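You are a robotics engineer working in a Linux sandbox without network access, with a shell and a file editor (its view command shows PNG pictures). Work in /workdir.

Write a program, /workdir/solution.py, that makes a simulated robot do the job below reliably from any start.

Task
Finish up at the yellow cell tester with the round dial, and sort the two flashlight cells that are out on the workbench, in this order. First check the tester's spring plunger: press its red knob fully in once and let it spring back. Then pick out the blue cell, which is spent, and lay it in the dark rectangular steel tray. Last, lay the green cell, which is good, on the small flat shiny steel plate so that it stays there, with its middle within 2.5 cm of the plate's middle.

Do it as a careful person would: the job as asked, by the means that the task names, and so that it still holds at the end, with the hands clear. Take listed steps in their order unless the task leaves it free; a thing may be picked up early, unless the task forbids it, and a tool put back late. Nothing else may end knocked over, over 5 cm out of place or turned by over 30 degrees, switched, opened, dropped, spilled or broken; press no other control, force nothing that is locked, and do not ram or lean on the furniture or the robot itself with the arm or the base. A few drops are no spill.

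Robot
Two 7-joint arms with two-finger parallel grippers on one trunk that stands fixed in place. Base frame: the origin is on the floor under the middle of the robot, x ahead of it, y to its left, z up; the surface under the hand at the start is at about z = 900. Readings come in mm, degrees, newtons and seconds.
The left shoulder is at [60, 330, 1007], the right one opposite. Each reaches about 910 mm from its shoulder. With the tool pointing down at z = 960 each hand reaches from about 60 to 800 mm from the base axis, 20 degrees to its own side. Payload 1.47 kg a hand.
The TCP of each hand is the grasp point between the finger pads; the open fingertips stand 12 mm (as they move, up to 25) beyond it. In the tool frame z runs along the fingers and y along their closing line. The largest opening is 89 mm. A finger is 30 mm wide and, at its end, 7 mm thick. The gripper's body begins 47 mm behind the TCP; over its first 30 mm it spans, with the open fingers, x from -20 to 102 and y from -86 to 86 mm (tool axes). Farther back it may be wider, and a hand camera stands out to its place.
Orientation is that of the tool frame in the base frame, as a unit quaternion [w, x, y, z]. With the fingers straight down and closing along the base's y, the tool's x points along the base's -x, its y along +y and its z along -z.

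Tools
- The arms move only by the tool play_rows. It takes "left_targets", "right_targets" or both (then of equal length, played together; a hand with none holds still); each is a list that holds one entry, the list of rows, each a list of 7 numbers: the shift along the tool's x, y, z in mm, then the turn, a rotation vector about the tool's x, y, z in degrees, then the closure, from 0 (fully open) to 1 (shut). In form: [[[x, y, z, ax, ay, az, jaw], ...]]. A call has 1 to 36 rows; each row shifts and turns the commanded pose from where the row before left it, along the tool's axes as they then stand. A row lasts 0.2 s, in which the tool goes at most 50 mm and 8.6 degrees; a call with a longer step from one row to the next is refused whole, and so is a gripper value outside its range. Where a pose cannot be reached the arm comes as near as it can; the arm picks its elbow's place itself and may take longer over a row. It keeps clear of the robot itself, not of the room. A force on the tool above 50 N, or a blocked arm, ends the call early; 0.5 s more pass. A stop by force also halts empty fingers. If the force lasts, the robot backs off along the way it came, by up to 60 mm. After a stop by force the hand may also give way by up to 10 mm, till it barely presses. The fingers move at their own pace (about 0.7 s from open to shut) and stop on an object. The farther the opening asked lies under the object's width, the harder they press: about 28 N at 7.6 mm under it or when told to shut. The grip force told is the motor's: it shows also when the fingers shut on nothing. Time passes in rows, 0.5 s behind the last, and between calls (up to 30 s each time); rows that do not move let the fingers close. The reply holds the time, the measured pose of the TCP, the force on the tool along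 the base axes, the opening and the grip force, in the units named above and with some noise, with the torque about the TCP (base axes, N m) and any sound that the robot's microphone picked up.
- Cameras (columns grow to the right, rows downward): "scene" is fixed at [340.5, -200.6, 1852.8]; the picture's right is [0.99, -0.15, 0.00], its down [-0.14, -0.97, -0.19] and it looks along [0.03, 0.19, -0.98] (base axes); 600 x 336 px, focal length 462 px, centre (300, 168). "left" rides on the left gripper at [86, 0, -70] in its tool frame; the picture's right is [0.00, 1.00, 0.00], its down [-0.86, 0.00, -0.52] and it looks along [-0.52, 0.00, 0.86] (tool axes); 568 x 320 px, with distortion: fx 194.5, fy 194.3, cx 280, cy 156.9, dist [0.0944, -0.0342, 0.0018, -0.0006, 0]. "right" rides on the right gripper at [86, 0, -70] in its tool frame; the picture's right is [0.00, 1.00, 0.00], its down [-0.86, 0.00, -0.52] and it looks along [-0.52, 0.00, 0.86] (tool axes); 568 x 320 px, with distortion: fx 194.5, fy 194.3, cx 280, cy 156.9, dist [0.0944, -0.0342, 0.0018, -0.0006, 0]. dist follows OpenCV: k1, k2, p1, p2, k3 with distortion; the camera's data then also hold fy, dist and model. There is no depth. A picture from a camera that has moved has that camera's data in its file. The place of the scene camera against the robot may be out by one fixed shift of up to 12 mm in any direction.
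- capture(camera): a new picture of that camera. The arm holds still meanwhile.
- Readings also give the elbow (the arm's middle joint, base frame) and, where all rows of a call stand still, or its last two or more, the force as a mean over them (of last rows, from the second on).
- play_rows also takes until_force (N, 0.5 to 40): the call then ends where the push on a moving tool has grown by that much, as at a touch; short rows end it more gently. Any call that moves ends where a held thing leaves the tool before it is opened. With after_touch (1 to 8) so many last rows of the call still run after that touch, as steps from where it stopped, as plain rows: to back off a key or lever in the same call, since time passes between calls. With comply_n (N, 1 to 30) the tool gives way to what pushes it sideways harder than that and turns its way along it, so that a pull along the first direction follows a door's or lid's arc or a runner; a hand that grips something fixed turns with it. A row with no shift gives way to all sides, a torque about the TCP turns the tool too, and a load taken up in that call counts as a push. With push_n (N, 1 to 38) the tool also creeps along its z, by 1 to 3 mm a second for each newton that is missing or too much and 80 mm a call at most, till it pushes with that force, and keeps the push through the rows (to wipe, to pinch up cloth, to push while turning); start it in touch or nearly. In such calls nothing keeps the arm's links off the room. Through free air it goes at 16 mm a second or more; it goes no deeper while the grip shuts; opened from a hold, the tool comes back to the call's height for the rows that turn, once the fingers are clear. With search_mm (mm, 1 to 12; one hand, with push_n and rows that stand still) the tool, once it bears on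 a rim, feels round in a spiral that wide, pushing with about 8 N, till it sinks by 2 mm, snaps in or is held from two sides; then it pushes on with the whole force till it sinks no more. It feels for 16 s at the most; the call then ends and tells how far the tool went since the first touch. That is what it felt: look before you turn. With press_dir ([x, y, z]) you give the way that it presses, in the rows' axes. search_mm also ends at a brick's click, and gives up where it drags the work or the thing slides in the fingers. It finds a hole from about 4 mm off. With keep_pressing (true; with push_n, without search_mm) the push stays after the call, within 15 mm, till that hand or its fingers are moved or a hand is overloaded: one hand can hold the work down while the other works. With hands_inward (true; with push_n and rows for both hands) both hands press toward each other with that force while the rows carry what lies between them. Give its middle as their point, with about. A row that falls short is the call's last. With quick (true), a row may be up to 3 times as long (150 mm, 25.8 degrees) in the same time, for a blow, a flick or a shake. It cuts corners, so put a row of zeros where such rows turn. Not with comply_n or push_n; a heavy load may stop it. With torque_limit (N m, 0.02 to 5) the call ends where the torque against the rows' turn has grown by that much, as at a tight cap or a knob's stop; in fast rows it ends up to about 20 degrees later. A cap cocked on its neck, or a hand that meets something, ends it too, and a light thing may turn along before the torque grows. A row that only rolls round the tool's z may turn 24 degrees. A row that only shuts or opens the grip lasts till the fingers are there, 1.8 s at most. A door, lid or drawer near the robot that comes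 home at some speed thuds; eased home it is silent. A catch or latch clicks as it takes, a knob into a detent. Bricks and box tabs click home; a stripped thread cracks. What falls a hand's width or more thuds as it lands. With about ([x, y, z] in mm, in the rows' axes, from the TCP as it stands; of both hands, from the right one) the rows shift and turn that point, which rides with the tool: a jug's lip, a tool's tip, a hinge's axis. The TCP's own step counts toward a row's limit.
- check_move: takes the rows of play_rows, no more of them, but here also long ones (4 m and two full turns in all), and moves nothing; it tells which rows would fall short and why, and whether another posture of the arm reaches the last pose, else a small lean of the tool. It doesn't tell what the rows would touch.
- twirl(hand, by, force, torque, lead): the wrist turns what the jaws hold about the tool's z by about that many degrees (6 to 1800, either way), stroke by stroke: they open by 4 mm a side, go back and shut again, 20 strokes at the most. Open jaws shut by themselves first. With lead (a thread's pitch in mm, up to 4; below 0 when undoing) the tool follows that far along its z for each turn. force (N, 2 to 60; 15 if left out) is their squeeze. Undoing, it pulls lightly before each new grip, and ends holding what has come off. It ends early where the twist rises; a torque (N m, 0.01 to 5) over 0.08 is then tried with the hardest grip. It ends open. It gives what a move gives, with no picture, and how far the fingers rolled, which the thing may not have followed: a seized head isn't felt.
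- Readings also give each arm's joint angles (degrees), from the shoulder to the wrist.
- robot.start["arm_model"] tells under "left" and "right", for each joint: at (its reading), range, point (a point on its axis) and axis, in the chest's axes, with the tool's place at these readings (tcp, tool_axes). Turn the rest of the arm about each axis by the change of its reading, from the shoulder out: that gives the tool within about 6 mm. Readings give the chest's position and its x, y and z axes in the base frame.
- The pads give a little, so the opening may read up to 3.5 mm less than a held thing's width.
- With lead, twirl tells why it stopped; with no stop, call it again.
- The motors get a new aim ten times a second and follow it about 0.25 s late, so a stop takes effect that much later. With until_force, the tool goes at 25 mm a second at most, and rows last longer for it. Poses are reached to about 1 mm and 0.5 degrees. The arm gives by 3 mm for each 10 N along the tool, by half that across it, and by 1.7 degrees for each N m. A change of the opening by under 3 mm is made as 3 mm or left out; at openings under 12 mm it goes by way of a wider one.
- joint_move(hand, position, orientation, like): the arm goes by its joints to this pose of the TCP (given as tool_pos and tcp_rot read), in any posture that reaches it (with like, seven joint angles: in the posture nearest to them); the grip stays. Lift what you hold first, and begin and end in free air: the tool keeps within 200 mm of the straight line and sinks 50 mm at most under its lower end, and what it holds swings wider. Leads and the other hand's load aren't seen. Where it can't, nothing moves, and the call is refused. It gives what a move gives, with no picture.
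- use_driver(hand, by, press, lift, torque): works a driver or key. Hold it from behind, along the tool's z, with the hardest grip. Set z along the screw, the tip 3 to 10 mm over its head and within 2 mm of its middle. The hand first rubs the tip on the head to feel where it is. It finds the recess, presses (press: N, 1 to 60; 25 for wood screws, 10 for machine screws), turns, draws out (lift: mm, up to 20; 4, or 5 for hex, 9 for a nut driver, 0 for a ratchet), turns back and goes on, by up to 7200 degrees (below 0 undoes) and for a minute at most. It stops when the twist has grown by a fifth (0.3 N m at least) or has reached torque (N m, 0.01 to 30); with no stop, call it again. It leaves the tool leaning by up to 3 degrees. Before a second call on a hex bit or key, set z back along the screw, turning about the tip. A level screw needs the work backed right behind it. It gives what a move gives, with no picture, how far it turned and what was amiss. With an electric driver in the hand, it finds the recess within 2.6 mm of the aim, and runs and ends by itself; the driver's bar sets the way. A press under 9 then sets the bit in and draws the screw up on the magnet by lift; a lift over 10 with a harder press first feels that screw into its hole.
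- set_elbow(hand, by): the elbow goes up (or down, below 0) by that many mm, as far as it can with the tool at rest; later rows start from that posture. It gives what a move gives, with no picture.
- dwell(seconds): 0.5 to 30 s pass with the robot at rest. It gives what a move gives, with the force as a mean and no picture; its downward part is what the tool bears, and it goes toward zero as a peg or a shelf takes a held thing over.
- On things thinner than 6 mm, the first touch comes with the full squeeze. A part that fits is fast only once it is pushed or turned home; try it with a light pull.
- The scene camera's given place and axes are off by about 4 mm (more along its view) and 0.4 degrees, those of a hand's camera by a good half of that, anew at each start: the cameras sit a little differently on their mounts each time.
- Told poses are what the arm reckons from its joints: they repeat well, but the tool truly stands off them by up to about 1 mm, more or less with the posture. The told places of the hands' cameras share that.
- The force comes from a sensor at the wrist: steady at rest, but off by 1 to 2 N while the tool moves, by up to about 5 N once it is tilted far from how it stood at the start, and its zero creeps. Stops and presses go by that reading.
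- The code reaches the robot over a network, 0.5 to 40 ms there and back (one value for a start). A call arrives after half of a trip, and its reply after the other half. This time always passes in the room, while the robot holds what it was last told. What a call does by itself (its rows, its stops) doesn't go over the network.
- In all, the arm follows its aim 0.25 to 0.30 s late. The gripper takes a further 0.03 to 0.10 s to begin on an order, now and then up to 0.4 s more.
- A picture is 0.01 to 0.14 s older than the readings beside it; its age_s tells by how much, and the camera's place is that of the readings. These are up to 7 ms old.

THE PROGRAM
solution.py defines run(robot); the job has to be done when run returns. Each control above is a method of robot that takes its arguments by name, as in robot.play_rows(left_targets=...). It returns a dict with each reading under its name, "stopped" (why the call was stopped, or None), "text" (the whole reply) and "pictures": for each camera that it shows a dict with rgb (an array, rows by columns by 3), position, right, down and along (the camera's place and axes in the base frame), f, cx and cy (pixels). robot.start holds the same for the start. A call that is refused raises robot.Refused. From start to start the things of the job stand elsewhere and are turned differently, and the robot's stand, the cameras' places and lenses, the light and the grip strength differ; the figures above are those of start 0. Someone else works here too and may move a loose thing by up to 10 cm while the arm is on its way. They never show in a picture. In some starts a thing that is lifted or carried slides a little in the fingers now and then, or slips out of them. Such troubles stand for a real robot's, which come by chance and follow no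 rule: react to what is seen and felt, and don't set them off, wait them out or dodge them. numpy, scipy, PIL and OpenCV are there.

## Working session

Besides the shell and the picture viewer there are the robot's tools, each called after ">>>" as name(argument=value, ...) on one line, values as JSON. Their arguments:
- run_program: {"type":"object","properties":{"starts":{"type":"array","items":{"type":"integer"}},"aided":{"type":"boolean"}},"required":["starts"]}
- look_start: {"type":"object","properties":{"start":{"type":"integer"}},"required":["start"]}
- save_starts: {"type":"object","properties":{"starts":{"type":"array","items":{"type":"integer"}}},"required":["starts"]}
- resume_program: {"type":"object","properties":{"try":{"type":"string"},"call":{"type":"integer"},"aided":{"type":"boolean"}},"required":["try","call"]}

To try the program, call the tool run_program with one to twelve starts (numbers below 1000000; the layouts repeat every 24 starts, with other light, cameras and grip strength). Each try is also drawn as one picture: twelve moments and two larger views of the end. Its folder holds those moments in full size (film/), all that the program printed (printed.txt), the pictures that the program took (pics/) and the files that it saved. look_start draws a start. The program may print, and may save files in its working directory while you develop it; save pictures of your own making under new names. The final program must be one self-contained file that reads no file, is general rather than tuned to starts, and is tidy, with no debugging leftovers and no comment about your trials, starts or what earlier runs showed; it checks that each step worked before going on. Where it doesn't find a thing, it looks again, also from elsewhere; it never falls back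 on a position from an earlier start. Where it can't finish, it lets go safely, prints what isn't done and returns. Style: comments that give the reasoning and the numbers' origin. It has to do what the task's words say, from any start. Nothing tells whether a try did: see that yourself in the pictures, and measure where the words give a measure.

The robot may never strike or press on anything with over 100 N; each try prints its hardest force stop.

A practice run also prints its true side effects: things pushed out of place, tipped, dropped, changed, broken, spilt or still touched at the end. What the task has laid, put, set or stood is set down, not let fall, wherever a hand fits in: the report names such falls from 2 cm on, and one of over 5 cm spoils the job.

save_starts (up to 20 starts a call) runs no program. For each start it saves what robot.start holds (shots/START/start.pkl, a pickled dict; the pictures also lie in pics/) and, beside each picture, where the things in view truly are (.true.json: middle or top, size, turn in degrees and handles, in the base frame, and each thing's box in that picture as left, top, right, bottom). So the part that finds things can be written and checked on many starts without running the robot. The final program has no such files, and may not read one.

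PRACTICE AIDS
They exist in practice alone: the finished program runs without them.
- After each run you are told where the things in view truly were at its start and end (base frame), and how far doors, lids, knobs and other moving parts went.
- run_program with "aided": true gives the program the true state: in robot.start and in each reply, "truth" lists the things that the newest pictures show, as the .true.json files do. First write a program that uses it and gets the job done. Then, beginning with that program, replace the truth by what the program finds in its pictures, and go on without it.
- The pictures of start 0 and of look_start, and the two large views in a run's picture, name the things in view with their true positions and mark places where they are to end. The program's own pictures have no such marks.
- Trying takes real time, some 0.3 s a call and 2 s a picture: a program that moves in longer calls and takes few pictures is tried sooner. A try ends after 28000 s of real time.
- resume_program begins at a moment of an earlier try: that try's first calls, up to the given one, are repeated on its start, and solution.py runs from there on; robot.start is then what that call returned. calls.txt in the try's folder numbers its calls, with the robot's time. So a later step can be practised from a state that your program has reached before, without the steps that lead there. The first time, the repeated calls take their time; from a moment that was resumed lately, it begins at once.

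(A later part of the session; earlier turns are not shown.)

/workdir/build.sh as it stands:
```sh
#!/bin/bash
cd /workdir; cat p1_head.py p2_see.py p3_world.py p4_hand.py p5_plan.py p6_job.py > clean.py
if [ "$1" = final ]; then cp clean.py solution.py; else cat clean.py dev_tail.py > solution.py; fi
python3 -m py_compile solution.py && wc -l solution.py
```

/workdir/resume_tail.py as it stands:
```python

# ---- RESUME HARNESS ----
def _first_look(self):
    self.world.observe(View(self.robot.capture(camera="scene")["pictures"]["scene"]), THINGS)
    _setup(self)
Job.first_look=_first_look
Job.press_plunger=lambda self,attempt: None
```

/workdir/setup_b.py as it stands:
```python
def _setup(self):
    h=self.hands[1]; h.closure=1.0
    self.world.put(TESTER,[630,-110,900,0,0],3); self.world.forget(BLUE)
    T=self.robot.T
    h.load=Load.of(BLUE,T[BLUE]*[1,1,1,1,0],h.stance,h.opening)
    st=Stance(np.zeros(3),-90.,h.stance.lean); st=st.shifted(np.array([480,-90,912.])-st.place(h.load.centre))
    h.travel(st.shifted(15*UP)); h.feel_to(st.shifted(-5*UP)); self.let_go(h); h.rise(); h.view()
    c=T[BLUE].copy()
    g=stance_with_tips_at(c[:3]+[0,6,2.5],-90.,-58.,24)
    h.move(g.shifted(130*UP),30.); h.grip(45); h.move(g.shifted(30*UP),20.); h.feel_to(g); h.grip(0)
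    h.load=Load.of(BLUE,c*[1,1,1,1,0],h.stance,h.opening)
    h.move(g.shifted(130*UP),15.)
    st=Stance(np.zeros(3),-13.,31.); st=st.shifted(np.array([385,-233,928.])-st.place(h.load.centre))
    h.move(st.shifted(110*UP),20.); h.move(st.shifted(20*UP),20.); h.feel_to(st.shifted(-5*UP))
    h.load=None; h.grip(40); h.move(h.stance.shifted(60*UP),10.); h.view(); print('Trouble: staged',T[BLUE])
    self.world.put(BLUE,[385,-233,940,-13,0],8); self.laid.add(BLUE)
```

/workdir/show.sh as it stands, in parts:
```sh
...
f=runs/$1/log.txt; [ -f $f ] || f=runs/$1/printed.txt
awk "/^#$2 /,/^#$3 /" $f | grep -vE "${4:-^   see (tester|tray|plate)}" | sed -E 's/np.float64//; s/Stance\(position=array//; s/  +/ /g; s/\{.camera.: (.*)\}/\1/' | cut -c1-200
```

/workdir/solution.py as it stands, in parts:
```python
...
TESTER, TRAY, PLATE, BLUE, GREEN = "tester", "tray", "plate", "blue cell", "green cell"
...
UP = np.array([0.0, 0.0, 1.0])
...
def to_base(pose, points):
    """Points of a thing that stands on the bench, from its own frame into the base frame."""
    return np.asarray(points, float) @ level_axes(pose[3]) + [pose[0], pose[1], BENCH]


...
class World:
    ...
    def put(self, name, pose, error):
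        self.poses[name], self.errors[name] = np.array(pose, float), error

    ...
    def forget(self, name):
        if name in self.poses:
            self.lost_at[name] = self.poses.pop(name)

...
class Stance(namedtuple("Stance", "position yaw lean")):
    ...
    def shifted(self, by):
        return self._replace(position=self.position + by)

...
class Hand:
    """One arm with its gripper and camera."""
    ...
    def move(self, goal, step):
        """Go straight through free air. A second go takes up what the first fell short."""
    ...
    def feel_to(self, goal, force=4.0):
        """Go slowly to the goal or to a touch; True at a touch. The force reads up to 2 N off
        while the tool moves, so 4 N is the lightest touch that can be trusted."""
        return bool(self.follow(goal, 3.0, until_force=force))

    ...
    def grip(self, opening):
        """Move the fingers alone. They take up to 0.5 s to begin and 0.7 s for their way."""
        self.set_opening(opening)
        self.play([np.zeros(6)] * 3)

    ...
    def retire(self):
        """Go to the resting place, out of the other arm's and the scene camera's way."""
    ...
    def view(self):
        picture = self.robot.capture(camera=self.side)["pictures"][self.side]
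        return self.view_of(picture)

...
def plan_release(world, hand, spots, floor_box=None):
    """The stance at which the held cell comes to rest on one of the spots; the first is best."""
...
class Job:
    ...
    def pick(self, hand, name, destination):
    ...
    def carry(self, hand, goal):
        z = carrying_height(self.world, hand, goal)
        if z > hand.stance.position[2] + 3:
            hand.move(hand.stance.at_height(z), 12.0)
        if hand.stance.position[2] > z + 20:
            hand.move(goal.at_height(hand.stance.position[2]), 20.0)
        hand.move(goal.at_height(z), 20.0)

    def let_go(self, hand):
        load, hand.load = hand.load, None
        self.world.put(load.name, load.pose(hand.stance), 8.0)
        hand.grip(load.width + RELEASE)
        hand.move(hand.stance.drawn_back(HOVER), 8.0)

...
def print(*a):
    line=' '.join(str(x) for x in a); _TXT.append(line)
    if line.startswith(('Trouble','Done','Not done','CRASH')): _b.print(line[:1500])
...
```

```bash
cd /workdir && grep -n -B1 "plan_release" runs/016_start7/log.txt | head -1 | cut -c1-150
sed -i 's/\[630,-110,900,0,0\]/[580,-60,900,0,0]/; s/\[480,-90,912.\]/[470,-120,912.]/; s/\[385,-233,928.\]/[355,-218,928.]/; s/Stance(np.zeros(3),-13.,31.)/Stance(np.zeros(3),-9.,31.)/; s/\[385,-233,940,-13,0\]/[355,-218,940,-9,0]/' setup_b.py; ./build.sh; cat resume_tail.py setup_b.py >> solution.py; sed -i 's/^    except Exception: _tb.print_exc(); print(.CRASH.,_tb.format_exc())/    except Exception: print("CRASH",_tb.format_exc()[-400:])/' dev_tail.py solution.py
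```

```text
64-#30 t=47.9 r 4r  [521.6, -61.2, 973.0] F[0.1, 0.1, -0.8] w23.6 J[70, 16, -45, 101, 12, 67, -159] 
1451 solution.py
```

>>> resume_program(try="016_start7", call=30, aided=true)

```text
start 7: the program ran to its end; ended at 174 s after 74 calls; force stops 0; side effects: none; picture: runs/020_start7/film.png
truly, at the start (base frame, mm): cell tester plunger middle [580.0, -127.0, 920.0], slid to -0.0 (shut 0.0, open 12.0); loose blue cell middle [572.0, -60.0, 928.0], turned -180.0 degrees; steel parts dish middle [325.0, -213.0, 915.0], turned 81.0 degrees; loose green cell middle [438.0, -17.0, 912.0], turned 90.0 degrees; steel plate middle [348.0, 130.0, 906.0], turned 71.0 degrees; dry wheel bearing middle [400.0, -400.0, 909.0], turned 90.0 degrees; thirteen millimetre wrench middle [280.0, -400.0, 902.0], turned 90.0 degrees; hub lug nut middle [635.0, 80.0, 917.0], turned 90.0 degrees; work light switch middle [421.0, 429.0, 933.0], turned to -24.0 degrees (shut -24.0, open 24.0); bench cabinet right first drawer middle [393.0, -240.0, 743.0], slid to 0.0 (shut 0.0, open 294.0); idler arm bushing middle [640.0, -400.0, 928.0], slid to 0.0 (shut 0.0, open 12.0)
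truly, at the end (base frame, mm): cell tester plunger middle [580.0, -127.0, 920.0], slid to -0.0 (shut 0.0, open 12.0); loose blue cell middle [311.0, -207.0, 915.0], turned -8.0 degrees; steel parts dish middle [325.0, -213.0, 915.0], turned 81.0 degrees; loose green cell middle [348.0, 132.0, 924.0], turned 90.0 degrees; steel plate middle [348.0, 130.0, 906.0], turned 71.0 degrees; work light switch middle [421.0, 429.0, 933.0], turned to -24.0 degrees (shut -24.0, open 24.0); dry wheel bearing middle [400.0, -400.0, 909.0], turned 90.0 degrees; thirteen millimetre wrench middle [280.0, -400.0, 902.0], turned 90.0 degrees; work light middle [380.0, 500.0, 933.0], turned -180.0 degrees; door remote door button middle [309.0, -593.0, 926.0], slid to -0.0 (shut 0.0, open 5.0); door remote middle [320.0, -590.0, 910.0], turned 105.0 degrees; flat light pack middle [380.0, 626.0, 933.0], turned -180.0 degrees; idler arm bushing middle [640.0, -400.0, 928.0], slid to 0.0 (shut 0.0, open 12.0); idler arm middle [655.0, -439.0, 915.0], turned -70.0 degrees; blue shop rag middle [615.0, -568.0, 912.0], its own corners [[668.0, -631.0, 903.0], [673.0, -621.0, 909.0], [689.0, -611.0, 910.0], [668.0, -630.0, 919.0]], 29% lying open; bench cabinet middle first drawer middle [392.0, 391.0, 743.0], slid to 0.0 (shut 0.0, open 294.0)
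truly, parts that move: cell tester plunger slides from 0 (shut) to 12 (open) mm: -0 at the start, -0 to 12 on the way, -0 at the end; work light switch turns from -24 (shut) to 24 (open) degrees: -24 at the start, -24 to -24 on the way, -24 at the end; bench cabinet right first drawer slides from 0 (shut) to 294 (open) mm: 0 at the start, 0 to 0 on the way, 0 at the end; idler arm bushing slides from 0 (shut) to 12 (open) mm: 0 at the start, 0 to 0 on the way, 0 at the end; bench cabinet middle first drawer slides from 0 (shut) to 294 (open) mm: 0 at the start, 0 to 0 on the way, 0 at the end; bearing packer ram slides from 0 (shut) to 42 (open) mm: -0 at the start, -0 to -0 on the way, -0 at the end; door remote door button slides from 0 (shut) to 5 (open) mm: -0 at the start, -0 to -0 on the way, -0 at the end; bench cabinet right second drawer slides from 0 (shut) to 294 (open) mm: 0 at the start, 0 to 0 on the way, 0 at the end
Trouble: staged [ 356. -217.  928.  166.   90.]
Done.
```

```bash
cd /workdir && awk '/staged/,0' runs/020_start7/log.txt | grep -vE "^   see (tester|plate|green|tray)" | sed -E 's/np.float64//g; s/Stance\(position=array//; s/  +/ /g; s/J\[[^]]*\]//' | cut -c1-170 | head -42
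```

```text
Trouble: staged [ 356. -217. 928. 166. 90.]
#22 t=88.7 r 3r [317.5, -211.1, 1034.7] F[0.4, -0.3, 0.3] w40.0  
#23 t=90.7 r 7r [330.6, -360.4, 1180.7] F[-0.1, 0.0, -0.2] w40.0  
#24 capture {'camera': 'scene'} 
#25 t=92.7 r 6r [293.2, -217.3, 1129.9] F[0.0, -0.3, 0.5] w88.8  
#26 capture {'camera': 'right'} 
 see blue cell True [ 354.3 -215.9 928. 180.2 89.9] m1.00 s1.00 e4.0 ERR [-1.7 1.1 0. 14.2 -0.1]
 see blue cell True [ 354.3 -215.9 928. 180.2 89.9] m1.00 s1.00 e4.0 ERR [-1.7 1.1 0. 14.2 -0.1]
#27 t=95.4 r 2r [302.2, -212.1, 1129.0] F[0.1, -0.3, 0.3] w88.8  
#28 capture {'camera': 'right'} 
 see blue cell True [ 354.5 -215.9 928.1 180.2 89.5] m1.00 s1.00 e3.9 ERR [-1.5 1.1 0.1 14.2 -0.5]
#29 t=97.5 r 4r [353.5, -215.8, 1070.5] F[-0.1, -0.1, 0.2] w88.8  
#30 capture {'camera': 'right'} 
 see blue cell True [ 354. -215.9 928. 180.2 89.9] m1.00 s1.00 e3.3 ERR [-2. 1.1 0. 14.2 -0.1]
 plan_grasp -> Grasp(stance=([ 358.3, -215.9, 945.2]), yaw=(360.20386217849), lean=-10), opening=46, width=24.0, room=11.0) (0.3s)
#31 t=99.8 r 3r [367.8, -215.8, 1035.6] F[-0.3, -0.2, 0.0] w45.6  
#32 t=101.0 r 3r [363.0, -215.4, 1009.1] F[0.0, 0.0, 0.1] w45.6  
#33 capture {'camera': 'right'} 
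 see blue cell True [ 354.3 -216.1 928.1 360.2 89.6] m1.00 s1.00 e2.9 ERR [-1.7 0.9 0.1 14.2 -0.4]
 plan_grasp -> Grasp(stance=([ 358.6, -216.1, 945.2]), yaw=(360.24309805246696), lean=-10), opening=46, width=24.0, room=11.0) (0.3s)
#34 t=103.8 r 5r [364.3, -216.1, 974.9] F[0.0, -0.1, 0.2] w45.6  
#35 t=106.7 r 12r feel [358.2, -216.5, 945.7] F[-0.2, -0.1, 0.1] w45.6  
#36 t=108.5 r 4r [358.7, -216.6, 945.8] F[-0.3, 0.0, 0.2] w24.8  
#37 t=110.0 r 5r [364.2, -216.8, 975.3] F[0.0, -0.1, -0.7] w24.8  
 plan_release -> ([ 318.8, -211.9, 947.5]), yaw=(0.4358560399350568), lean=25.0) (0.1s)
 carrying_height -> 1020.7384525304321 (0.0s)
#38 t=111.7 r 5r [363.7, -216.3, 1020.7] F[-0.2, -0.1, -0.7] w24.8  
#39 t=113.4 r 6r [319.3, -212.8, 1020.3] F[0.2, -0.1, -0.4] w24.8  
#40 capture {'camera': 'right'} 
#41 t=119.8 r 28r feel [318.8, -212.2, 947.3] F[0.5, -0.1, 0.8] w24.8  ['stopped in row 27 (right hand): the force on the tool changed by as much as was asked; the comman
#42 t=121.3 r 4r [318.8, -212.3, 947.3] F[0.2, 0.0, 0.3] w38.8  
#43 t=123.2 r 7r [299.2, -212.3, 988.0] F[0.3, 0.0, 0.2] w38.8  
#44 t=124.6 r 4r [277.1, -211.8, 1034.8] F[0.2, -0.1, 0.3] w38.8  
#45 t=126.1 r 5r [302.0, -211.8, 1130.2] F[-0.1, 0.0, 0.1] w88.8  
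#46 capture {'camera': 'right'} 
 see blue cell True [ 311.1 -206.4 915. -8.2 0. ] m0.97 s1.00 e3.9 ERR [ 0.1 0.6 0. -0.2 -180. ]
 see blue cell True [ 311.1 -206.4 915. -8.2 0. ] m0.97 s1.00 e3.9 ERR [ 0.1 0.6 0. -0.2 -180. ]
#47 dwell {'seconds': 2} 
#48 capture {'camera': 'right'} 
 see blue cell True [ 311.1 -206.4 915. -8.2 0. ] m0.98 s1.00 e3.9 ERR [ 0.1 0.6 0. -0.2 -180. ]
#49 t=132.4 r 6r [330.4, -360.0, 1180.4] F[0.0, 0.1, 0.0] w88.8  
#50 t=134.6 l 8r [347.7, 134.4, 1069.8] F[0.4, 0.1, 0.2] w88.8  
```

```bash
cd /workdir && cat > setup_c.py <<'E'
def _setup(self):
    h=self.hands[1]; h.closure=1.0
    self.world.put(TESTER,[580,-60,900,0,0],3); T=self.robot.T
    h.move(h.stance.shifted(6*UP),5.); h.move(h.stance.shifted(np.array([-SH,0,0])),5.)
    h.grip(36); h.move(h.stance.shifted(60*UP),10.); h.view(); print('Trouble: staged',T[BLUE])
    self.world.forget(BLUE)
SH=4.5
E
./build.sh; cat resume_tail.py setup_c.py >> solution.py; grep -h "ERR.*\]" runs/0{08,09,10}*/log.txt runs/0{08,09,10}*/printed.txt 2>/dev/null | grep blue | head -3; ls runs | tr '\n' ' '; grep -l "tilt" runs/0{07,08,09,10}*/printed.txt
```

```text
1451 solution.py
003_start0 004_start0 005_start0 006_start0 007_start0 007_start1 007_start12 007_start21 008_start12 009_start12 010_start12 011_start10 011_start12 011_start13 011_start22 011_start6 011_start9 012_start10 012_start11 012_start2 012_start3 012_start4 012_start5 012_start7 012_start8 013_start11 014_start11 015_start11 016_start10 016_start11 016_start14 016_start15 016_start7 017_start11 018_start11 019_start11 020_start7 runs/008_start12/printed.txt
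```

>>> resume_program(try="016_start7", call=28, aided=true)

```text
start 7: the program ran to its end; ended at 151 s after 64 calls; force stops 0; side effects: none; picture: runs/021_start7/film.png
truly, at the start (base frame, mm): cell tester plunger middle [580.0, -127.0, 920.0], slid to -0.0 (shut 0.0, open 12.0); loose blue cell middle [572.0, -60.0, 928.0], turned -180.0 degrees; steel parts dish middle [325.0, -213.0, 915.0], turned 81.0 degrees; loose green cell middle [438.0, -17.0, 912.0], turned 90.0 degrees; steel plate middle [348.0, 130.0, 906.0], turned 71.0 degrees; dry wheel bearing middle [400.0, -400.0, 909.0], turned 90.0 degrees; thirteen millimetre wrench middle [280.0, -400.0, 902.0], turned 90.0 degrees; hub lug nut middle [635.0, 80.0, 917.0], turned 90.0 degrees; work light switch middle [421.0, 429.0, 933.0], turned to -24.0 degrees (shut -24.0, open 24.0); bench cabinet right first drawer middle [393.0, -240.0, 743.0], slid to 0.0 (shut 0.0, open 294.0); idler arm bushing middle [640.0, -400.0, 928.0], slid to 0.0 (shut 0.0, open 12.0)
truly, at the end (base frame, mm): cell tester plunger middle [580.0, -127.0, 920.0], slid to -0.0 (shut 0.0, open 12.0); loose blue cell middle [330.0, -212.0, 915.0], turned -179.0 degrees; steel parts dish middle [325.0, -213.0, 915.0], turned 81.0 degrees; loose green cell middle [349.0, 131.0, 924.0], turned 90.0 degrees; steel plate middle [348.0, 130.0, 906.0], turned 71.0 degrees; work light switch middle [421.0, 429.0, 933.0], turned to -24.0 degrees (shut -24.0, open 24.0); dry wheel bearing middle [400.0, -400.0, 909.0], turned 90.0 degrees; thirteen millimetre wrench middle [280.0, -400.0, 902.0], turned 90.0 degrees; work light middle [380.0, 500.0, 933.0], turned -180.0 degrees; door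 remote door button middle [309.0, -593.0, 926.0], slid to -0.0 (shut 0.0, open 5.0); door remote middle [320.0, -590.0, 910.0], turned 105.0 degrees; flat light pack middle [380.0, 626.0, 933.0], turned -180.0 degrees; idler arm bushing middle [640.0, -400.0, 928.0], slid to 0.0 (shut 0.0, open 12.0); idler arm middle [655.0, -439.0, 915.0], turned -70.0 degrees; blue shop rag middle [615.0, -568.0, 912.0], its own corners [[668.0, -631.0, 903.0], [673.0, -621.0, 909.0], [689.0, -611.0, 910.0], [668.0, -630.0, 919.0]], 29% lying open; bench cabinet middle first drawer middle [392.0, 391.0, 743.0], slid to 0.0 (shut 0.0, open 294.0)
truly, parts that move: cell tester plunger slides from 0 (shut) to 12 (open) mm: -0 at the start, -0 to 12 on the way, -0 at the end; work light switch turns from -24 (shut) to 24 (open) degrees: -24 at the start, -24 to -24 on the way, -24 at the end; bench cabinet right first drawer slides from 0 (shut) to 294 (open) mm: 0 at the start, 0 to 0 on the way, 0 at the end; idler arm bushing slides from 0 (shut) to 12 (open) mm: 0 at the start, 0 to 0 on the way, 0 at the end; bench cabinet middle first drawer slides from 0 (shut) to 294 (open) mm: 0 at the start, 0 to 0 on the way, 0 at the end; bearing packer ram slides from 0 (shut) to 42 (open) mm: -0 at the start, -0 to -0 on the way, -0 at the end; door remote door button slides from 0 (shut) to 5 (open) mm: -0 at the start, -0 to -0 on the way, -0 at the end; bench cabinet right second drawer slides from 0 (shut) to 294 (open) mm: 0 at the start, 0 to 0 on the way, 0 at the end
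Trouble: staged [ 572.  -62.  926. -180.   22.]
Done.
```

```bash
cd /workdir && awk '/staged/,0' runs/021_start7/log.txt | grep -vE "^   see (tester|plate|green|tray)" | sed -E 's/np.float64//g; s/Stance\(position=array//; s/  +/ /g; s/J\[[^]]*\]//' | cut -c1-150 | sed -n '5,30p'; ./build.sh; grep -n "tilt\|0\]" runs/008_start12/printed.txt | head -3 | cut -c1-200
```

```text
#10 t=58.1 r 6r [292.4, -217.2, 1129.7] F[-0.1, -0.2, 0.1] w88.8  
#11 capture {'camera': 'right'} 
 see blue cell UNKNOWN
#12 t=61.0 r 6r [330.7, -360.0, 1180.7] F[0.2, -0.2, 0.1] w88.8  
#13 capture {'camera': 'scene'} 
 see blue cell UNKNOWN
#14 t=64.2 r 11r [298.0, -15.2, 1160.1] F[-0.1, -0.2, 0.1] w88.8  
#15 capture {'camera': 'right'} 
 see blue cell UNKNOWN
#16 t=67.0 r 6r [467.9, -7.5, 1159.5] F[0.0, 0.1, 0.3] w88.8  
#17 capture {'camera': 'right'} 
 see blue cell True [573.3 -61.9 925.6 0.4 -22.3] m0.99 s1.00 e4.4 ERR [ 1.3 0.1 -0.4 0.4 -44.3]
#18 t=70.0 r 6r [571.7, -62.2, 1070.2] F[0.1, -0.1, 0.4] w88.8  
#19 capture {'camera': 'right'} 
 see blue cell True [572.8 -60.6 925.4 0.4 -21.6] m0.99 s1.00 e3.4 ERR [ 0.8 1.4 -0.6 0.4 -43.6]
 plan_grasp -> Grasp(stance=([551.3, -62.3, 949.1]), yaw=(0.4165352591853625), lean=20), opening=38, width=24.0, room=3.4108544843149535) (0.6s)
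#20 t=72.9 r 4r [532.3, -61.6, 1035.3] F[0.2, -0.1, 0.2] w38.0  
#21 t=74.0 r 3r [541.4, -63.5, 1012.4] F[0.0, -0.5, 0.1] w38.0  
#22 capture {'camera': 'right'} 
 see blue cell True [571.3 -60.3 926.9 2. -26.4] m1.00 s1.00 e3.0 ERR [ -0.7 1.7 0.9 2. -48.4]
 plan_grasp -> Grasp(stance=([550.3, -62.5, 951.6]), yaw=(1.9939167465331833), lean=20), opening=38, width=24.0, room=4.270342071659115) (0.6s)
#23 t=77.4 r 5r [539.5, -61.8, 979.5] F[0.2, -0.2, 0.3] w38.0  
#24 t=80.2 r 11r feel [550.5, -62.1, 951.7] F[0.2, -0.2, 0.3] w38.0  
#25 t=81.9 r 4r [550.4, -62.2, 951.9] F[-0.5, -0.6, 0.6] w23.6  
#26 t=83.5 r 5r [540.8, -62.8, 980.0] F[0.1, -0.2, -0.3] w23.6  
#27 t=84.8 r 4r [504.9, -62.6, 979.8] F[0.3, -0.3, -0.3] w23.6  
1451 solution.py
1:44.4 [703.6, -10.9, 946.8] [0.0, -0.2, -0.1] [0.01, 0.0, 0.01] 23.8 25.4 [([722.0, -11.0, 928.0], -179.0, 0)] None
11:    print(r['time_s'],r['right_tool_pos'],r['right_force'],r['right_moment'],r['right_gripper_width'],r['right_gripper_force'],[(t['centre'],t['yaw'],t['tilt']) for t in b],r['stopped'])
```

>>> run_program(starts=[16,17,18,19,20,23], aided=true)

```text
start 16: the program ran to its end; ended at 203 s after 114 calls; force stops 0; side effects: none; picture: runs/022_start16/film.png
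truly, at the start (base frame, mm): cell tester plunger middle [580.0, -127.0, 920.0], slid to -0.0 (shut 0.0, open 12.0); loose blue cell middle [572.0, -60.0, 928.0], turned -180.0 degrees; steel parts dish middle [420.0, -219.0, 915.0], turned -21.0 degrees; loose green cell middle [496.0, -4.0, 912.0], turned 90.0 degrees; steel plate middle [390.0, 133.0, 906.0], turned 67.0 degrees; dry wheel bearing middle [400.0, -400.0, 909.0], turned 90.0 degrees; thirteen millimetre wrench middle [280.0, -401.0, 902.0], turned 90.0 degrees; idler arm bushing middle [640.0, -400.0, 928.0], slid to 0.0 (shut 0.0, open 12.0); idler arm middle [654.0, -439.0, 915.0], turned -70.0 degrees; door remote door button middle [308.0, -593.0, 926.0], slid to -0.0 (shut 0.0, open 5.0); door remote middle [320.0, -590.0, 910.0], turned 105.0 degrees; work light switch middle [421.0, 429.0, 933.0], turned to -24.0 degrees (shut -24.0, open 24.0); hub lug nut middle [736.0, 80.0, 917.0], turned 90.0 degrees; blue shop rag middle [615.0, -569.0, 912.0], its own corners [[668.0, -631.0, 903.0], [673.0, -622.0, 909.0], [689.0, -612.0, 910.0], [667.0, -630.0, 919.0]], 29% lying open
truly, at the end (base frame, mm): cell tester plunger middle [580.0, -127.0, 920.0], slid to -0.0 (shut 0.0, open 12.0); loose blue cell middle [422.0, -220.0, 915.0], turned 37.0 degrees; steel parts dish middle [420.0, -219.0, 915.0], turned -21.0 degrees; loose green cell middle [390.0, 132.0, 924.0], turned 90.0 degrees; steel plate middle [390.0, 133.0, 906.0], turned 67.0 degrees; work light switch middle [421.0, 429.0, 933.0], turned to -24.0 degrees (shut -24.0, open 24.0); dry wheel bearing middle [400.0, -400.0, 909.0], turned 90.0 degrees; thirteen millimetre wrench middle [280.0, -401.0, 902.0], turned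 90.0 degrees; work light middle [380.0, 500.0, 933.0], turned -180.0 degrees; door remote door button middle [308.0, -593.0, 926.0], slid to -0.0 (shut 0.0, open 5.0); door remote middle [320.0, -590.0, 910.0], turned 105.0 degrees; flat light pack middle [380.0, 625.0, 933.0], turned -180.0 degrees; idler arm bushing middle [640.0, -400.0, 928.0], slid to 0.0 (shut 0.0, open 12.0); idler arm middle [654.0, -439.0, 915.0], turned -70.0 degrees; blue shop rag middle [615.0, -569.0, 912.0], its own corners [[668.0, -631.0, 903.0], [673.0, -622.0, 909.0], [689.0, -612.0, 910.0], [667.0, -630.0, 919.0]], 29% lying open
truly, parts that move: cell tester plunger slides from 0 (shut) to 12 (open) mm: -0 at the start, -0 to 12 on the way, -0 at the end; idler arm bushing slides from 0 (shut) to 12 (open) mm: 0 at the start, 0 to 0 on the way, 0 at the end; door remote door button slides from 0 (shut) to 5 (open) mm: -0 at the start, -0 to -0 on the way, -0 at the end; work light switch turns from -24 (shut) to 24 (open) degrees: -24 at the start, -24 to -24 on the way, -24 at the end; bearing packer ram slides from 0 (shut) to 42 (open) mm: -0 at the start, -0 to -0 on the way, -0 at the end; bench cabinet right first drawer slides from 0 (shut) to 294 (open) mm: 0 at the start, 0 to 0 on the way, 0 at the end
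Trouble: the blue cell slipped out of the fingers.
Trouble: the blue cell is not between the fingers.
Trouble: the blue cell slipped out of the fingers.
Done.

start 17: the program ran to its end; ended at 168 s after 93 calls; force stops 0; side effects: none; picture: runs/022_start17/film.png
truly, at the start (base frame, mm): cell tester plunger middle [630.0, -127.0, 920.0], slid to -0.0 (shut 0.0, open 12.0); loose blue cell middle [622.0, -60.0, 928.0], turned -180.0 degrees; steel parts dish middle [383.0, -141.0, 915.0], turned -160.0 degrees; loose green cell middle [581.0, 49.0, 912.0], turned 90.0 degrees; steel plate middle [450.0, 174.0, 906.0], turned 48.0 degrees; thirteen millimetre wrench middle [330.0, -400.0, 902.0], turned 90.0 degrees; dry wheel bearing middle [450.0, -400.0, 909.0], turned 90.0 degrees; bench cabinet right first drawer middle [443.0, -240.0, 743.0], slid to 0.0 (shut 0.0, open 294.0); work light switch middle [471.0, 429.0, 933.0], turned to -24.0 degrees (shut -24.0, open 24.0)
truly, at the end (base frame, mm): 
truly, parts that move: cell tester plunger slides from 0 (shut) to 12 (open) mm: -0 at the start, -0 to 12 on the way, -0 at the end; bench cabinet right first drawer slides from 0 (shut) to 294 (open) mm: 0 at the start, 0 to 0 on the way, 0 at the end; work light switch turns from -24 (shut) to 24 (open) degrees: -24 at the start, -24 to -24 on the way, -24 at the end; bearing packer ram slides from 0 (shut) to 42 (open) mm: -0 at the start, -0 to -0 on the way, -0 at the end; idler arm bushing slides from 0 (shut) to 12 (open) mm: 0 at the start, 0 to 0 on the way, 0 at the end
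Trouble: the blue cell slipped out of the fingers.
Trouble: the green cell slipped out of the fingers.
Done.

start 18: the program ran to its end; ended at 107 s after 67 calls; force stops 0; side effects: none; picture: runs/022_start18/film.png
truly, at the start (base frame, mm): cell tester plunger middle [580.0, -77.0, 920.0], slid to -0.0 (shut 0.0, open 12.0); loose blue cell middle [572.0, -10.0, 928.0], turned -180.0 degrees; steel parts dish middle [356.0, -142.0, 915.0], turned -101.0 degrees; loose green cell middle [461.0, 117.0, 912.0], turned 90.0 degrees; steel plate middle [361.0, 81.0, 906.0], turned -84.0 degrees; dry wheel bearing middle [400.0, -350.0, 909.0], turned 90.0 degrees; thirteen millimetre wrench middle [280.0, -350.0, 902.0], turned 90.0 degrees; work light switch middle [421.0, 479.0, 933.0], turned to -24.0 degrees (shut -24.0, open 24.0); hub lug nut middle [700.0, 61.0, 917.0], turned 90.0 degrees; idler arm bushing middle [640.0, -350.0, 928.0], slid to 0.0 (shut 0.0, open 12.0); door remote door button middle [309.0, -543.0, 926.0], slid to -0.0 (shut 0.0, open 5.0); work light middle [380.0, 550.0, 933.0], turned -180.0 degrees
truly, at the end (base frame, mm): cell tester plunger middle [580.0, -77.0, 920.0], slid to -0.0 (shut 0.0, open 12.0); loose blue cell middle [353.0, -144.0, 915.0], turned 180.0 degrees; steel parts dish middle [356.0, -142.0, 915.0], turned -101.0 degrees; loose green cell middle [359.0, 82.0, 924.0], turned 90.0 degrees; steel plate middle [361.0, 81.0, 906.0], turned -84.0 degrees; dry wheel bearing middle [400.0, -350.0, 909.0], turned 90.0 degrees; thirteen millimetre wrench middle [280.0, -350.0, 902.0], turned 90.0 degrees; work light switch middle [421.0, 479.0, 933.0], turned to -24.0 degrees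 (shut -24.0, open 24.0); door remote door button middle [309.0, -543.0, 926.0], slid to -0.0 (shut 0.0, open 5.0); work light middle [380.0, 550.0, 933.0], turned -180.0 degrees; door remote middle [320.0, -540.0, 910.0], turned 105.0 degrees; idler arm bushing middle [640.0, -350.0, 928.0], slid to 0.0 (shut 0.0, open 12.0); flat light pack middle [380.0, 676.0, 933.0], turned -180.0 degrees; idler arm middle [655.0, -389.0, 915.0], turned -70.0 degrees; blue shop rag middle [615.0, -518.0, 912.0], its own corners [[668.0, -581.0, 903.0], [673.0, -571.0, 909.0], [689.0, -561.0, 910.0], [668.0, -580.0, 919.0]], 29% lying open
truly, parts that move: cell tester plunger slides from 0 (shut) to 12 (open) mm: -0 at the start, -0 to 12 on the way, -0 at the end; work light switch turns from -24 (shut) to 24 (open) degrees: -24 at the start, -24 to -24 on the way, -24 at the end; idler arm bushing slides from 0 (shut) to 12 (open) mm: 0 at the start, 0 to 0 on the way, 0 at the end; door remote door button slides from 0 (shut) to 5 (open) mm: -0 at the start, -0 to -0 on the way, -0 at the end; bearing packer ram slides from 0 (shut) to 42 (open) mm: -0 at the start, -0 to -0 on the way, -0 at the end
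Done.

start 19: the program ran to its end; ended at 114 s after 70 calls; force stops 0; side effects: none; picture: runs/022_start19/film.png
truly, at the start (base frame, mm): cell tester plunger middle [580.0, -127.0, 920.0], slid to -0.0 (shut 0.0, open 12.0); loose blue cell middle [572.0, -60.0, 928.0], turned -180.0 degrees; steel parts dish middle [455.0, -209.0, 915.0], turned -47.0 degrees; loose green cell middle [446.0, 115.0, 912.0], turned 90.0 degrees; steel plate middle [404.0, 6.0, 906.0], turned 130.0 degrees; dry wheel bearing middle [400.0, -400.0, 909.0], turned 90.0 degrees; thirteen millimetre wrench middle [280.0, -400.0, 902.0], turned 90.0 degrees; work light switch middle [421.0, 429.0, 933.0], turned to -24.0 degrees (shut -24.0, open 24.0); idler arm bushing middle [640.0, -400.0, 928.0], slid to 0.0 (shut 0.0, open 12.0); hub lug nut middle [700.0, 26.0, 917.0], turned 90.0 degrees
truly, at the end (base frame, mm): cell tester plunger middle [580.0, -127.0, 920.0], slid to -0.0 (shut 0.0, open 12.0); loose blue cell middle [453.0, -209.0, 915.0], turned -179.0 degrees; steel parts dish middle [455.0, -209.0, 915.0], turned -47.0 degrees; loose green cell middle [404.0, 6.0, 924.0], turned 90.0 degrees; steel plate middle [404.0, 6.0, 906.0], turned 130.0 degrees; dry wheel bearing middle [400.0, -400.0, 909.0], turned 90.0 degrees; thirteen millimetre wrench middle [280.0, -400.0, 902.0], turned 90.0 degrees; door remote door button middle [309.0, -593.0, 926.0], slid to -0.0 (shut 0.0, open 5.0); door remote middle [320.0, -590.0, 910.0], turned 105.0 degrees; idler arm bushing middle [640.0, -400.0, 928.0], slid to 0.0 (shut 0.0, open 12.0); idler arm middle [655.0, -439.0, 915.0], turned -70.0 degrees; blue shop rag middle [615.0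, -568.0, 912.0], its own corners [[668.0, -631.0, 903.0], [673.0, -621.0, 909.0], [689.0, -611.0, 910.0], [668.0, -630.0, 919.0]], 29% lying open
truly, parts that move: cell tester plunger slides from 0 (shut) to 12 (open) mm: -0 at the start, -0 to 12 on the way, -0 at the end; work light switch turns from -24 (shut) to 24 (open) degrees: -24 at the start, -24 to -24 on the way, -24 at the end; idler arm bushing slides from 0 (shut) to 12 (open) mm: 0 at the start, 0 to 0 on the way, 0 at the end; bearing packer ram slides from 0 (shut) to 42 (open) mm: -0 at the start, -0 to -0 on the way, -0 at the end; door remote door button slides from 0 (shut) to 5 (open) mm: -0 at the start, -0 to -0 on the way, -0 at the end
Done.

start 20: the program ran to its end; ended at 138 s after 81 calls; force stops 0; side effects: none; picture: runs/022_start20/film.png
truly, at the start (base frame, mm): cell tester plunger middle [580.0, -127.0, 920.0], slid to -0.0 (shut 0.0, open 12.0); loose blue cell middle [572.0, -60.0, 928.0], turned -180.0 degrees; steel parts dish middle [298.0, -131.0, 915.0], turned -19.0 degrees; loose green cell middle [466.0, 76.0, 912.0], turned 90.0 degrees; steel plate middle [314.0, 160.0, 906.0], turned 158.0 degrees; thirteen millimetre wrench middle [280.0, -400.0, 902.0], turned 90.0 degrees; dry wheel bearing middle [400.0, -400.0, 909.0], turned 90.0 degrees; work light switch middle [421.0, 429.0, 933.0], turned to -24.0 degrees (shut -24.0, open 24.0); idler arm bushing middle [640.0, -400.0, 928.0], slid to 0.0 (shut 0.0, open 12.0); hub lug nut middle [700.0, 43.0, 917.0], turned 90.0 degrees; door remote door button middle [309.0, -593.0, 926.0], slid to -0.0 (shut 0.0, open 5.0); door remote middle [320.0, -590.0, 910.0], turned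 105.0 degrees; work light middle [380.0, 500.0, 933.0], turned -180.0 degrees; idler arm middle [655.0, -439.0, 915.0], turned -70.0 degrees
truly, at the end (base frame, mm): cell tester plunger middle [580.0, -127.0, 920.0], slid to -0.0 (shut 0.0, open 12.0); loose blue cell middle [299.0, -134.0, 915.0], turned -180.0 degrees; steel parts dish middle [298.0, -131.0, 915.0], turned -19.0 degrees; loose green cell middle [314.0, 160.0, 924.0], turned 93.0 degrees; steel plate middle [314.0, 160.0, 906.0], turned 158.0 degrees; work light switch middle [421.0, 429.0, 933.0], turned to -24.0 degrees (shut -24.0, open 24.0); dry wheel bearing middle [400.0, -400.0, 909.0], turned 90.0 degrees; thirteen millimetre wrench middle [280.0, -400.0, 902.0], turned 90.0 degrees; work light middle [380.0, 500.0, 933.0], turned -180.0 degrees; door remote door button middle [309.0, -593.0, 926.0], slid to -0.0 (shut 0.0, open 5.0); door remote middle [320.0, -590.0, 910.0], turned 105.0 degrees; idler arm bushing middle [640.0, -400.0, 928.0], slid to 0.0 (shut 0.0, open 12.0); idler arm middle [655.0, -439.0, 915.0], turned -70.0 degrees; blue shop rag middle [615.0, -568.0, 912.0], its own corners [[668.0, -631.0, 903.0], [673.0, -621.0, 909.0], [689.0, -611.0, 910.0], [668.0, -630.0, 919.0]], 29% lying open
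truly, parts that move: cell tester plunger slides from 0 (shut) to 12 (open) mm: -0 at the start, -0 to 12 on the way, -0 at the end; work light switch turns from -24 (shut) to 24 (open) degrees: -24 at the start, -24 to -24 on the way, -24 at the end; idler arm bushing slides from 0 (shut) to 12 (open) mm: 0 at the start, 0 to 0 on the way, 0 at the end; door remote door button slides from 0 (shut) to 5 (open) mm: -0 at the start, -0 to -0 on the way, -0 at the end; bearing packer ram slides from 0 (shut) to 42 (open) mm: -0 at the start, -0 to -0 on the way, -0 at the end; bench cabinet right first drawer slides from 0 (shut) to 294 (open) mm: 0 at the start, 0 to 0 on the way, 0 at the end; bench cabinet middle first drawer slides from 0 (shut) to 294 (open) mm: 0 at the start, 0 to 0 on the way, 0 at the end; bench cabinet right second drawer slides from 0 (shut) to 294 (open) mm: 0 at the start, 0 to 0 on the way, 0 at the end
Trouble: the green cell is not between the fingers.
Done.

start 23: the program ran to its end; ended at 140 s after 80 calls; force stops 0; side effects: none; picture: runs/022_start23/film.png
truly, at the start (base frame, mm): cell tester plunger middle [630.0, -77.0, 920.0], slid to -0.0 (shut 0.0, open 12.0); loose blue cell middle [622.0, -10.0, 928.0], turned -180.0 degrees; steel parts dish middle [380.0, -89.0, 915.0], turned 7.0 degrees; loose green cell middle [470.0, 178.0, 912.0], turned 90.0 degrees; steel plate middle [566.0, 272.0, 906.0], turned 54.0 degrees; thirteen millimetre wrench middle [330.0, -350.0, 902.0], turned 90.0 degrees; dry wheel bearing middle [450.0, -350.0, 909.0], turned 90.0 degrees; work light switch middle [471.0, 479.0, 933.0], turned to -24.0 degrees (shut -24.0, open 24.0); bench cabinet right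 first drawer middle [443.0, -190.0, 743.0], slid to 0.0 (shut 0.0, open 294.0); work light middle [430.0, 550.0, 933.0], turned -180.0 degrees; door remote door button middle [359.0, -543.0, 926.0], slid to -0.0 (shut 0.0, open 5.0); door remote middle [370.0, -540.0, 910.0], turned 105.0 degrees; hub lug nut middle [750.0, 68.0, 917.0], turned 90.0 degrees; idler arm bushing middle [690.0, -350.0, 928.0], slid to 0.0 (shut 0.0, open 12.0)
truly, at the end (base frame, mm): cell tester plunger middle [630.0, -77.0, 920.0], slid to -0.0 (shut 0.0, open 12.0); loose blue cell middle [380.0, -88.0, 915.0], turned 154.0 degrees; steel parts dish middle [380.0, -89.0, 915.0], turned 7.0 degrees; loose green cell middle [563.0, 274.0, 924.0], turned 105.0 degrees; steel plate middle [566.0, 272.0, 906.0], turned 54.0 degrees; thirteen millimetre wrench middle [330.0, -350.0, 902.0], turned 90.0 degrees; dry wheel bearing middle [450.0, -350.0, 909.0], turned 90.0 degrees; work light switch middle [471.0, 479.0, 933.0], turned to -24.0 degrees (shut -24.0, open 24.0); door remote door button middle [359.0, -543.0, 926.0], slid to -0.0 (shut 0.0, open 5.0); work light middle [430.0, 550.0, 933.0], turned -180.0 degrees; door remote middle [370.0, -540.0, 910.0], turned 105.0 degrees; flat light pack middle [430.0, 676.0, 933.0], turned -180.0 degrees; idler arm bushing middle [690.0, -350.0, 928.0], slid to 0.0 (shut 0.0, open 12.0)
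truly, parts that move: cell tester plunger slides from 0 (shut) to 12 (open) mm: -0 at the start, -0 to 12 on the way, -0 at the end; work light switch turns from -24 (shut) to 24 (open) degrees: -24 at the start, -24 to -24 on the way, -24 at the end; bench cabinet right first drawer slides from 0 (shut) to 294 (open) mm: 0 at the start, 0 to 0 on the way, 0 at the end; door remote door button slides from 0 (shut) to 5 (open) mm: -0 at the start, -0 to -0 on the way, -0 at the end; idler arm bushing slides from 0 (shut) to 12 (open) mm: 0 at the start, 0 to 0 on the way, 0 at the end; bearing packer ram slides from 0 (shut) to 42 (open) mm: -0 at the start, -0 to -0 on the way, -0 at the end; heat gun trigger slides from 0 (shut) to 9 (open) mm: -0 at the start, -0 to -0 on the way, -0 at the end; line winder crank turns from 0 (shut) to 360 (open) degrees: 0 at the start, 0 to 0 on the way, 0 at the end
Trouble: the blue cell slipped out of the fingers.
Done.
```

View /workdir/runs/022_start17/film.png

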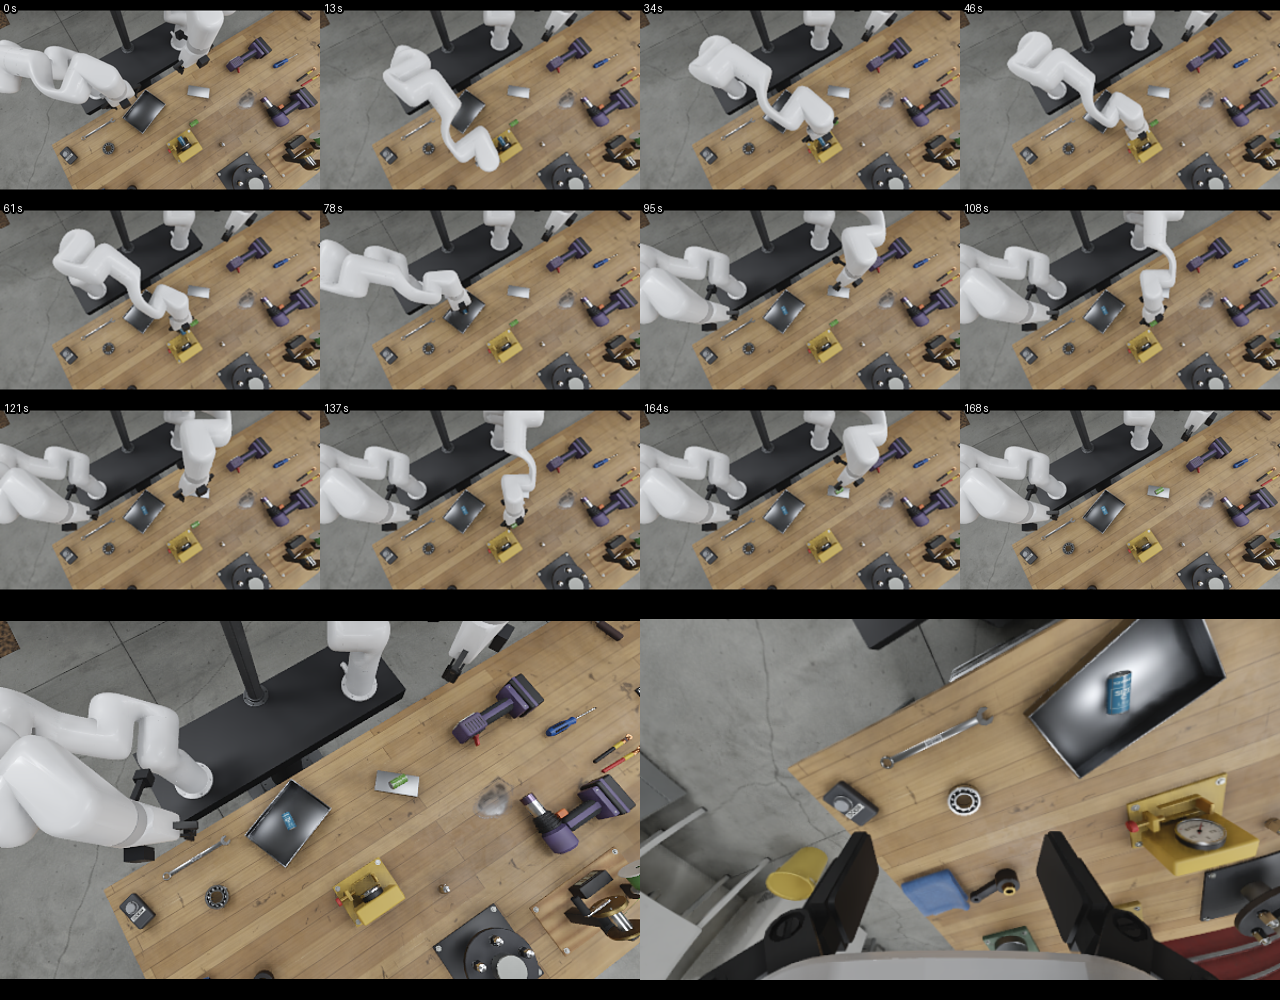

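```bash
cd /workdir && tail -22 runs/022_start17/log.txt | sed -E 's/np.float64//g; s/Stance\(position=array//; s/  +/ /g' | cut -c1-700
```

```text
 see green cell True [450.4 176.3 924. 87.3 0. ] m1.00 s1.00 e3.4 ERR [-130.6 127.3 12. -2.7 0. ]
 see tester True [631.5 -59.5 900. 0.1 0. ] m0.75 s0.55 e4.1 ERR [1.5 0.5 0. 0.1 0. ]
 see plate True [451.2 175.5 912. 48.3 0. ] m1.00 s0.92 e4.1 ERR [1.2 1.5 0. 0.3 0. ]
 see green cell True [450.4 176.3 924. 87.3 0. ] m1.00 s1.00 e3.4 ERR [-130.6 127.3 12. -2.7 0. ]
#90 dwell {'seconds': 2} 
#91 capture {'camera': 'left'} 
 see tester True [631.5 -59.5 900. 0.1 0. ] m0.75 s0.55 e4.1 ERR [1.5 0.5 0. 0.1 0. ]
 see plate True [451.2 175.8 912. 48.3 0. ] m1.00 s0.92 e4.1 ERR [1.2 1.8 0. 0.3 0. ]
 see green cell True [450.4 176.4 924. 86.8 0. ] m1.00 s1.00 e3.4 ERR [-130.6 127.4 12. -3.2 0. ]
#92 t=167.7 l 8r [327.2, 359.8, 1180.1] F[-0.1, -0.4, -0.2] w88.8 J[32, -39, -20, 112, -13, 105, -142] 
#93 capture {'camera': 'scene'} 
 see tester True [631.5 -59.5 900. 0.1 0. ] m0.71 s1.00 e4.1 ERR [1.5 0.5 0. 0.1 0. ]
 see tray True [ 384.3 -139.8 930. 109.9 0. ] m0.78 s1.00 e4.0 ERR [ 1.3 1.2 0. -0.1 0. ]
 see plate True [451.2 175.8 912. 48.3 0. ] m0.69 s0.93 e4.1 ERR [1.2 1.8 0. 0.3 0. ]
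 see blue cell True [ 381.9 -138.4 915. -4.2 0. ] m0.69 s1.00 e3.9 ERR [ 0.9 0.6 -6. 1.8 -166. ]
 see green cell True [450.4 176.4 924. 86.8 0. ] m0.72 s1.00 e3.4 ERR [-130.6 127.4 12. -3.2 0. ]
 see tester True [631.5 -59.5 900. 0.1 0. ] m0.71 s1.00 e4.1 ERR [1.5 0.5 0. 0.1 0. ]
 see tray True [ 384.3 -139.8 930. 109.9 0. ] m0.78 s1.00 e4.0 ERR [ 1.3 1.2 0. -0.1 0. ]
 see plate True [451.2 175.8 912. 48.3 0. ] m0.69 s0.93 e4.1 ERR [1.2 1.8 0. 0.3 0. ]
 see blue cell True [ 381.9 -138.4 915. -4.2 0. ] m0.69 s1.00 e3.9 ERR [ 0.9 0.6 -6. 1.8 -166. ]
 see green cell True [450.4 176.4 924. 86.8 0. ] m0.72 s1.00 e3.4 ERR [-130.6 127.4 12. -3.2 0. ]
Done.
```

```bash
cd /workdir && grep -E "^#" runs/018_start11/log.txt | sed -E 's/J\[[^]]*\]//' | cut -c1-130 | head -9; for r in 022_start16 022_start17 022_start23; do echo $r; grep -B2 "slipped" runs/$r/log.txt | grep "^#" | sed -E 's/J\[[^]]*\]//' | cut -c1-140; done
cat > setup_d.py <<'E'
_orig_press=_PRESS
def _setup(self):
    # stage: green cell laid in front of the knob; then a forced joint reset
    L,R=self.hands; T=self.robot.T
    L.retire()
    self.pick(R,GREEN,self.world[TESTER])
    st=plan_release(self.world,R,[to_base(T[TESTER],[-5,-112,0])])
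    self.carry(R,st); R.feel_to(st.shifted(-8*UP)); self.let_go(R); R.view(); print('Trouble: staged',T[GREEN])
    w=Hand.has_wandered; Hand.has_wandered=lambda s: True
    R.retire(); Hand.has_wandered=w
Job.press_plunger=_PRESS
E
./build.sh; (echo '_PRESS=Job.press_plunger'; cat resume_tail.py setup_d.py) >> solution.py
```

```text
#1 capture {'camera': 'scene'} 
#2 t=50.2 r 5r  [535.6, -110.0, 1035.4] F[0.1, 0.3, -0.3] w23.5  
#3 t=53.4 r 13r  [479.7, -38.0, 1033.7] F[0.5, 0.0, -1.0] w23.5  
#4 t=55.1 r 6r  [480.1, -71.3, 946.9] F[0.7, 0.0, -0.8] w23.5  
#5 t=57.2 r 8r feel [480.6, -71.3, 930.6] F[0.7, -0.1, 0.2] w23.5  ['stopped in row 8 (right hand): the force on the tool changed 
#6 t=58.8 r 4r  [480.6, -71.3, 930.6] F[0.6, -0.1, 0.1] w37.6  
#7 t=60.7 r 7r  [480.3, -55.2, 972.6] F[0.9, -0.3, -0.3] w37.6  
#8 t=62.2 r 5r  [480.1, -32.7, 1035.6] F[0.4, -0.3, -0.1] w37.6  
#9 capture {'camera': 'right'} 
022_start16
#35 t=54.2 r 4r  [506.9, -62.1, 1006.4] F[-0.2, 0.0, 0.4] w0.0  ['stopped in row 4 (right hand): the held thing left the tool; the commanded
#63 t=109.4 l 4r  [502.4, -70.6, 926.9] F[0.2, -0.1, 0.2] w23.6  
#64 t=111.1 l 5r  [502.2, -70.5, 956.7] F[0.0, 0.2, 0.1] w0.0  ['stopped in row 5 (left hand): the held thing left the tool; the commanded p
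022_start17
#29 t=44.1 r 4r  [600.8, -60.5, 946.8] F[0.2, 0.0, 1.1] w23.7  
#30 t=45.7 r 5r  [589.9, -60.4, 975.1] F[0.1, 0.1, 0.3] w0.0  ['stopped in row 5 (right hand): the held thing left the tool; the commanded p
#64 t=112.3 l 4r  [576.0, 50.0, 929.2] F[-0.2, -0.1, -0.2] w50.1  
#65 t=113.9 l 5r  [565.5, 50.1, 957.5] F[-0.1, -0.2, -0.3] w9.6  ['stopped in row 5 (left hand): the held thing left the tool; the commanded
022_start23
#30 t=46.4 r 5r  [589.8, -9.9, 975.3] F[0.2, 0.1, -0.9] w23.6  
#31 t=47.8 r 4r  [554.6, -10.6, 975.7] F[-0.2, -0.2, -0.3] w0.0  ['stopped in row 4 (right hand): the held thing left the tool; the commande
1451 solution.py
```

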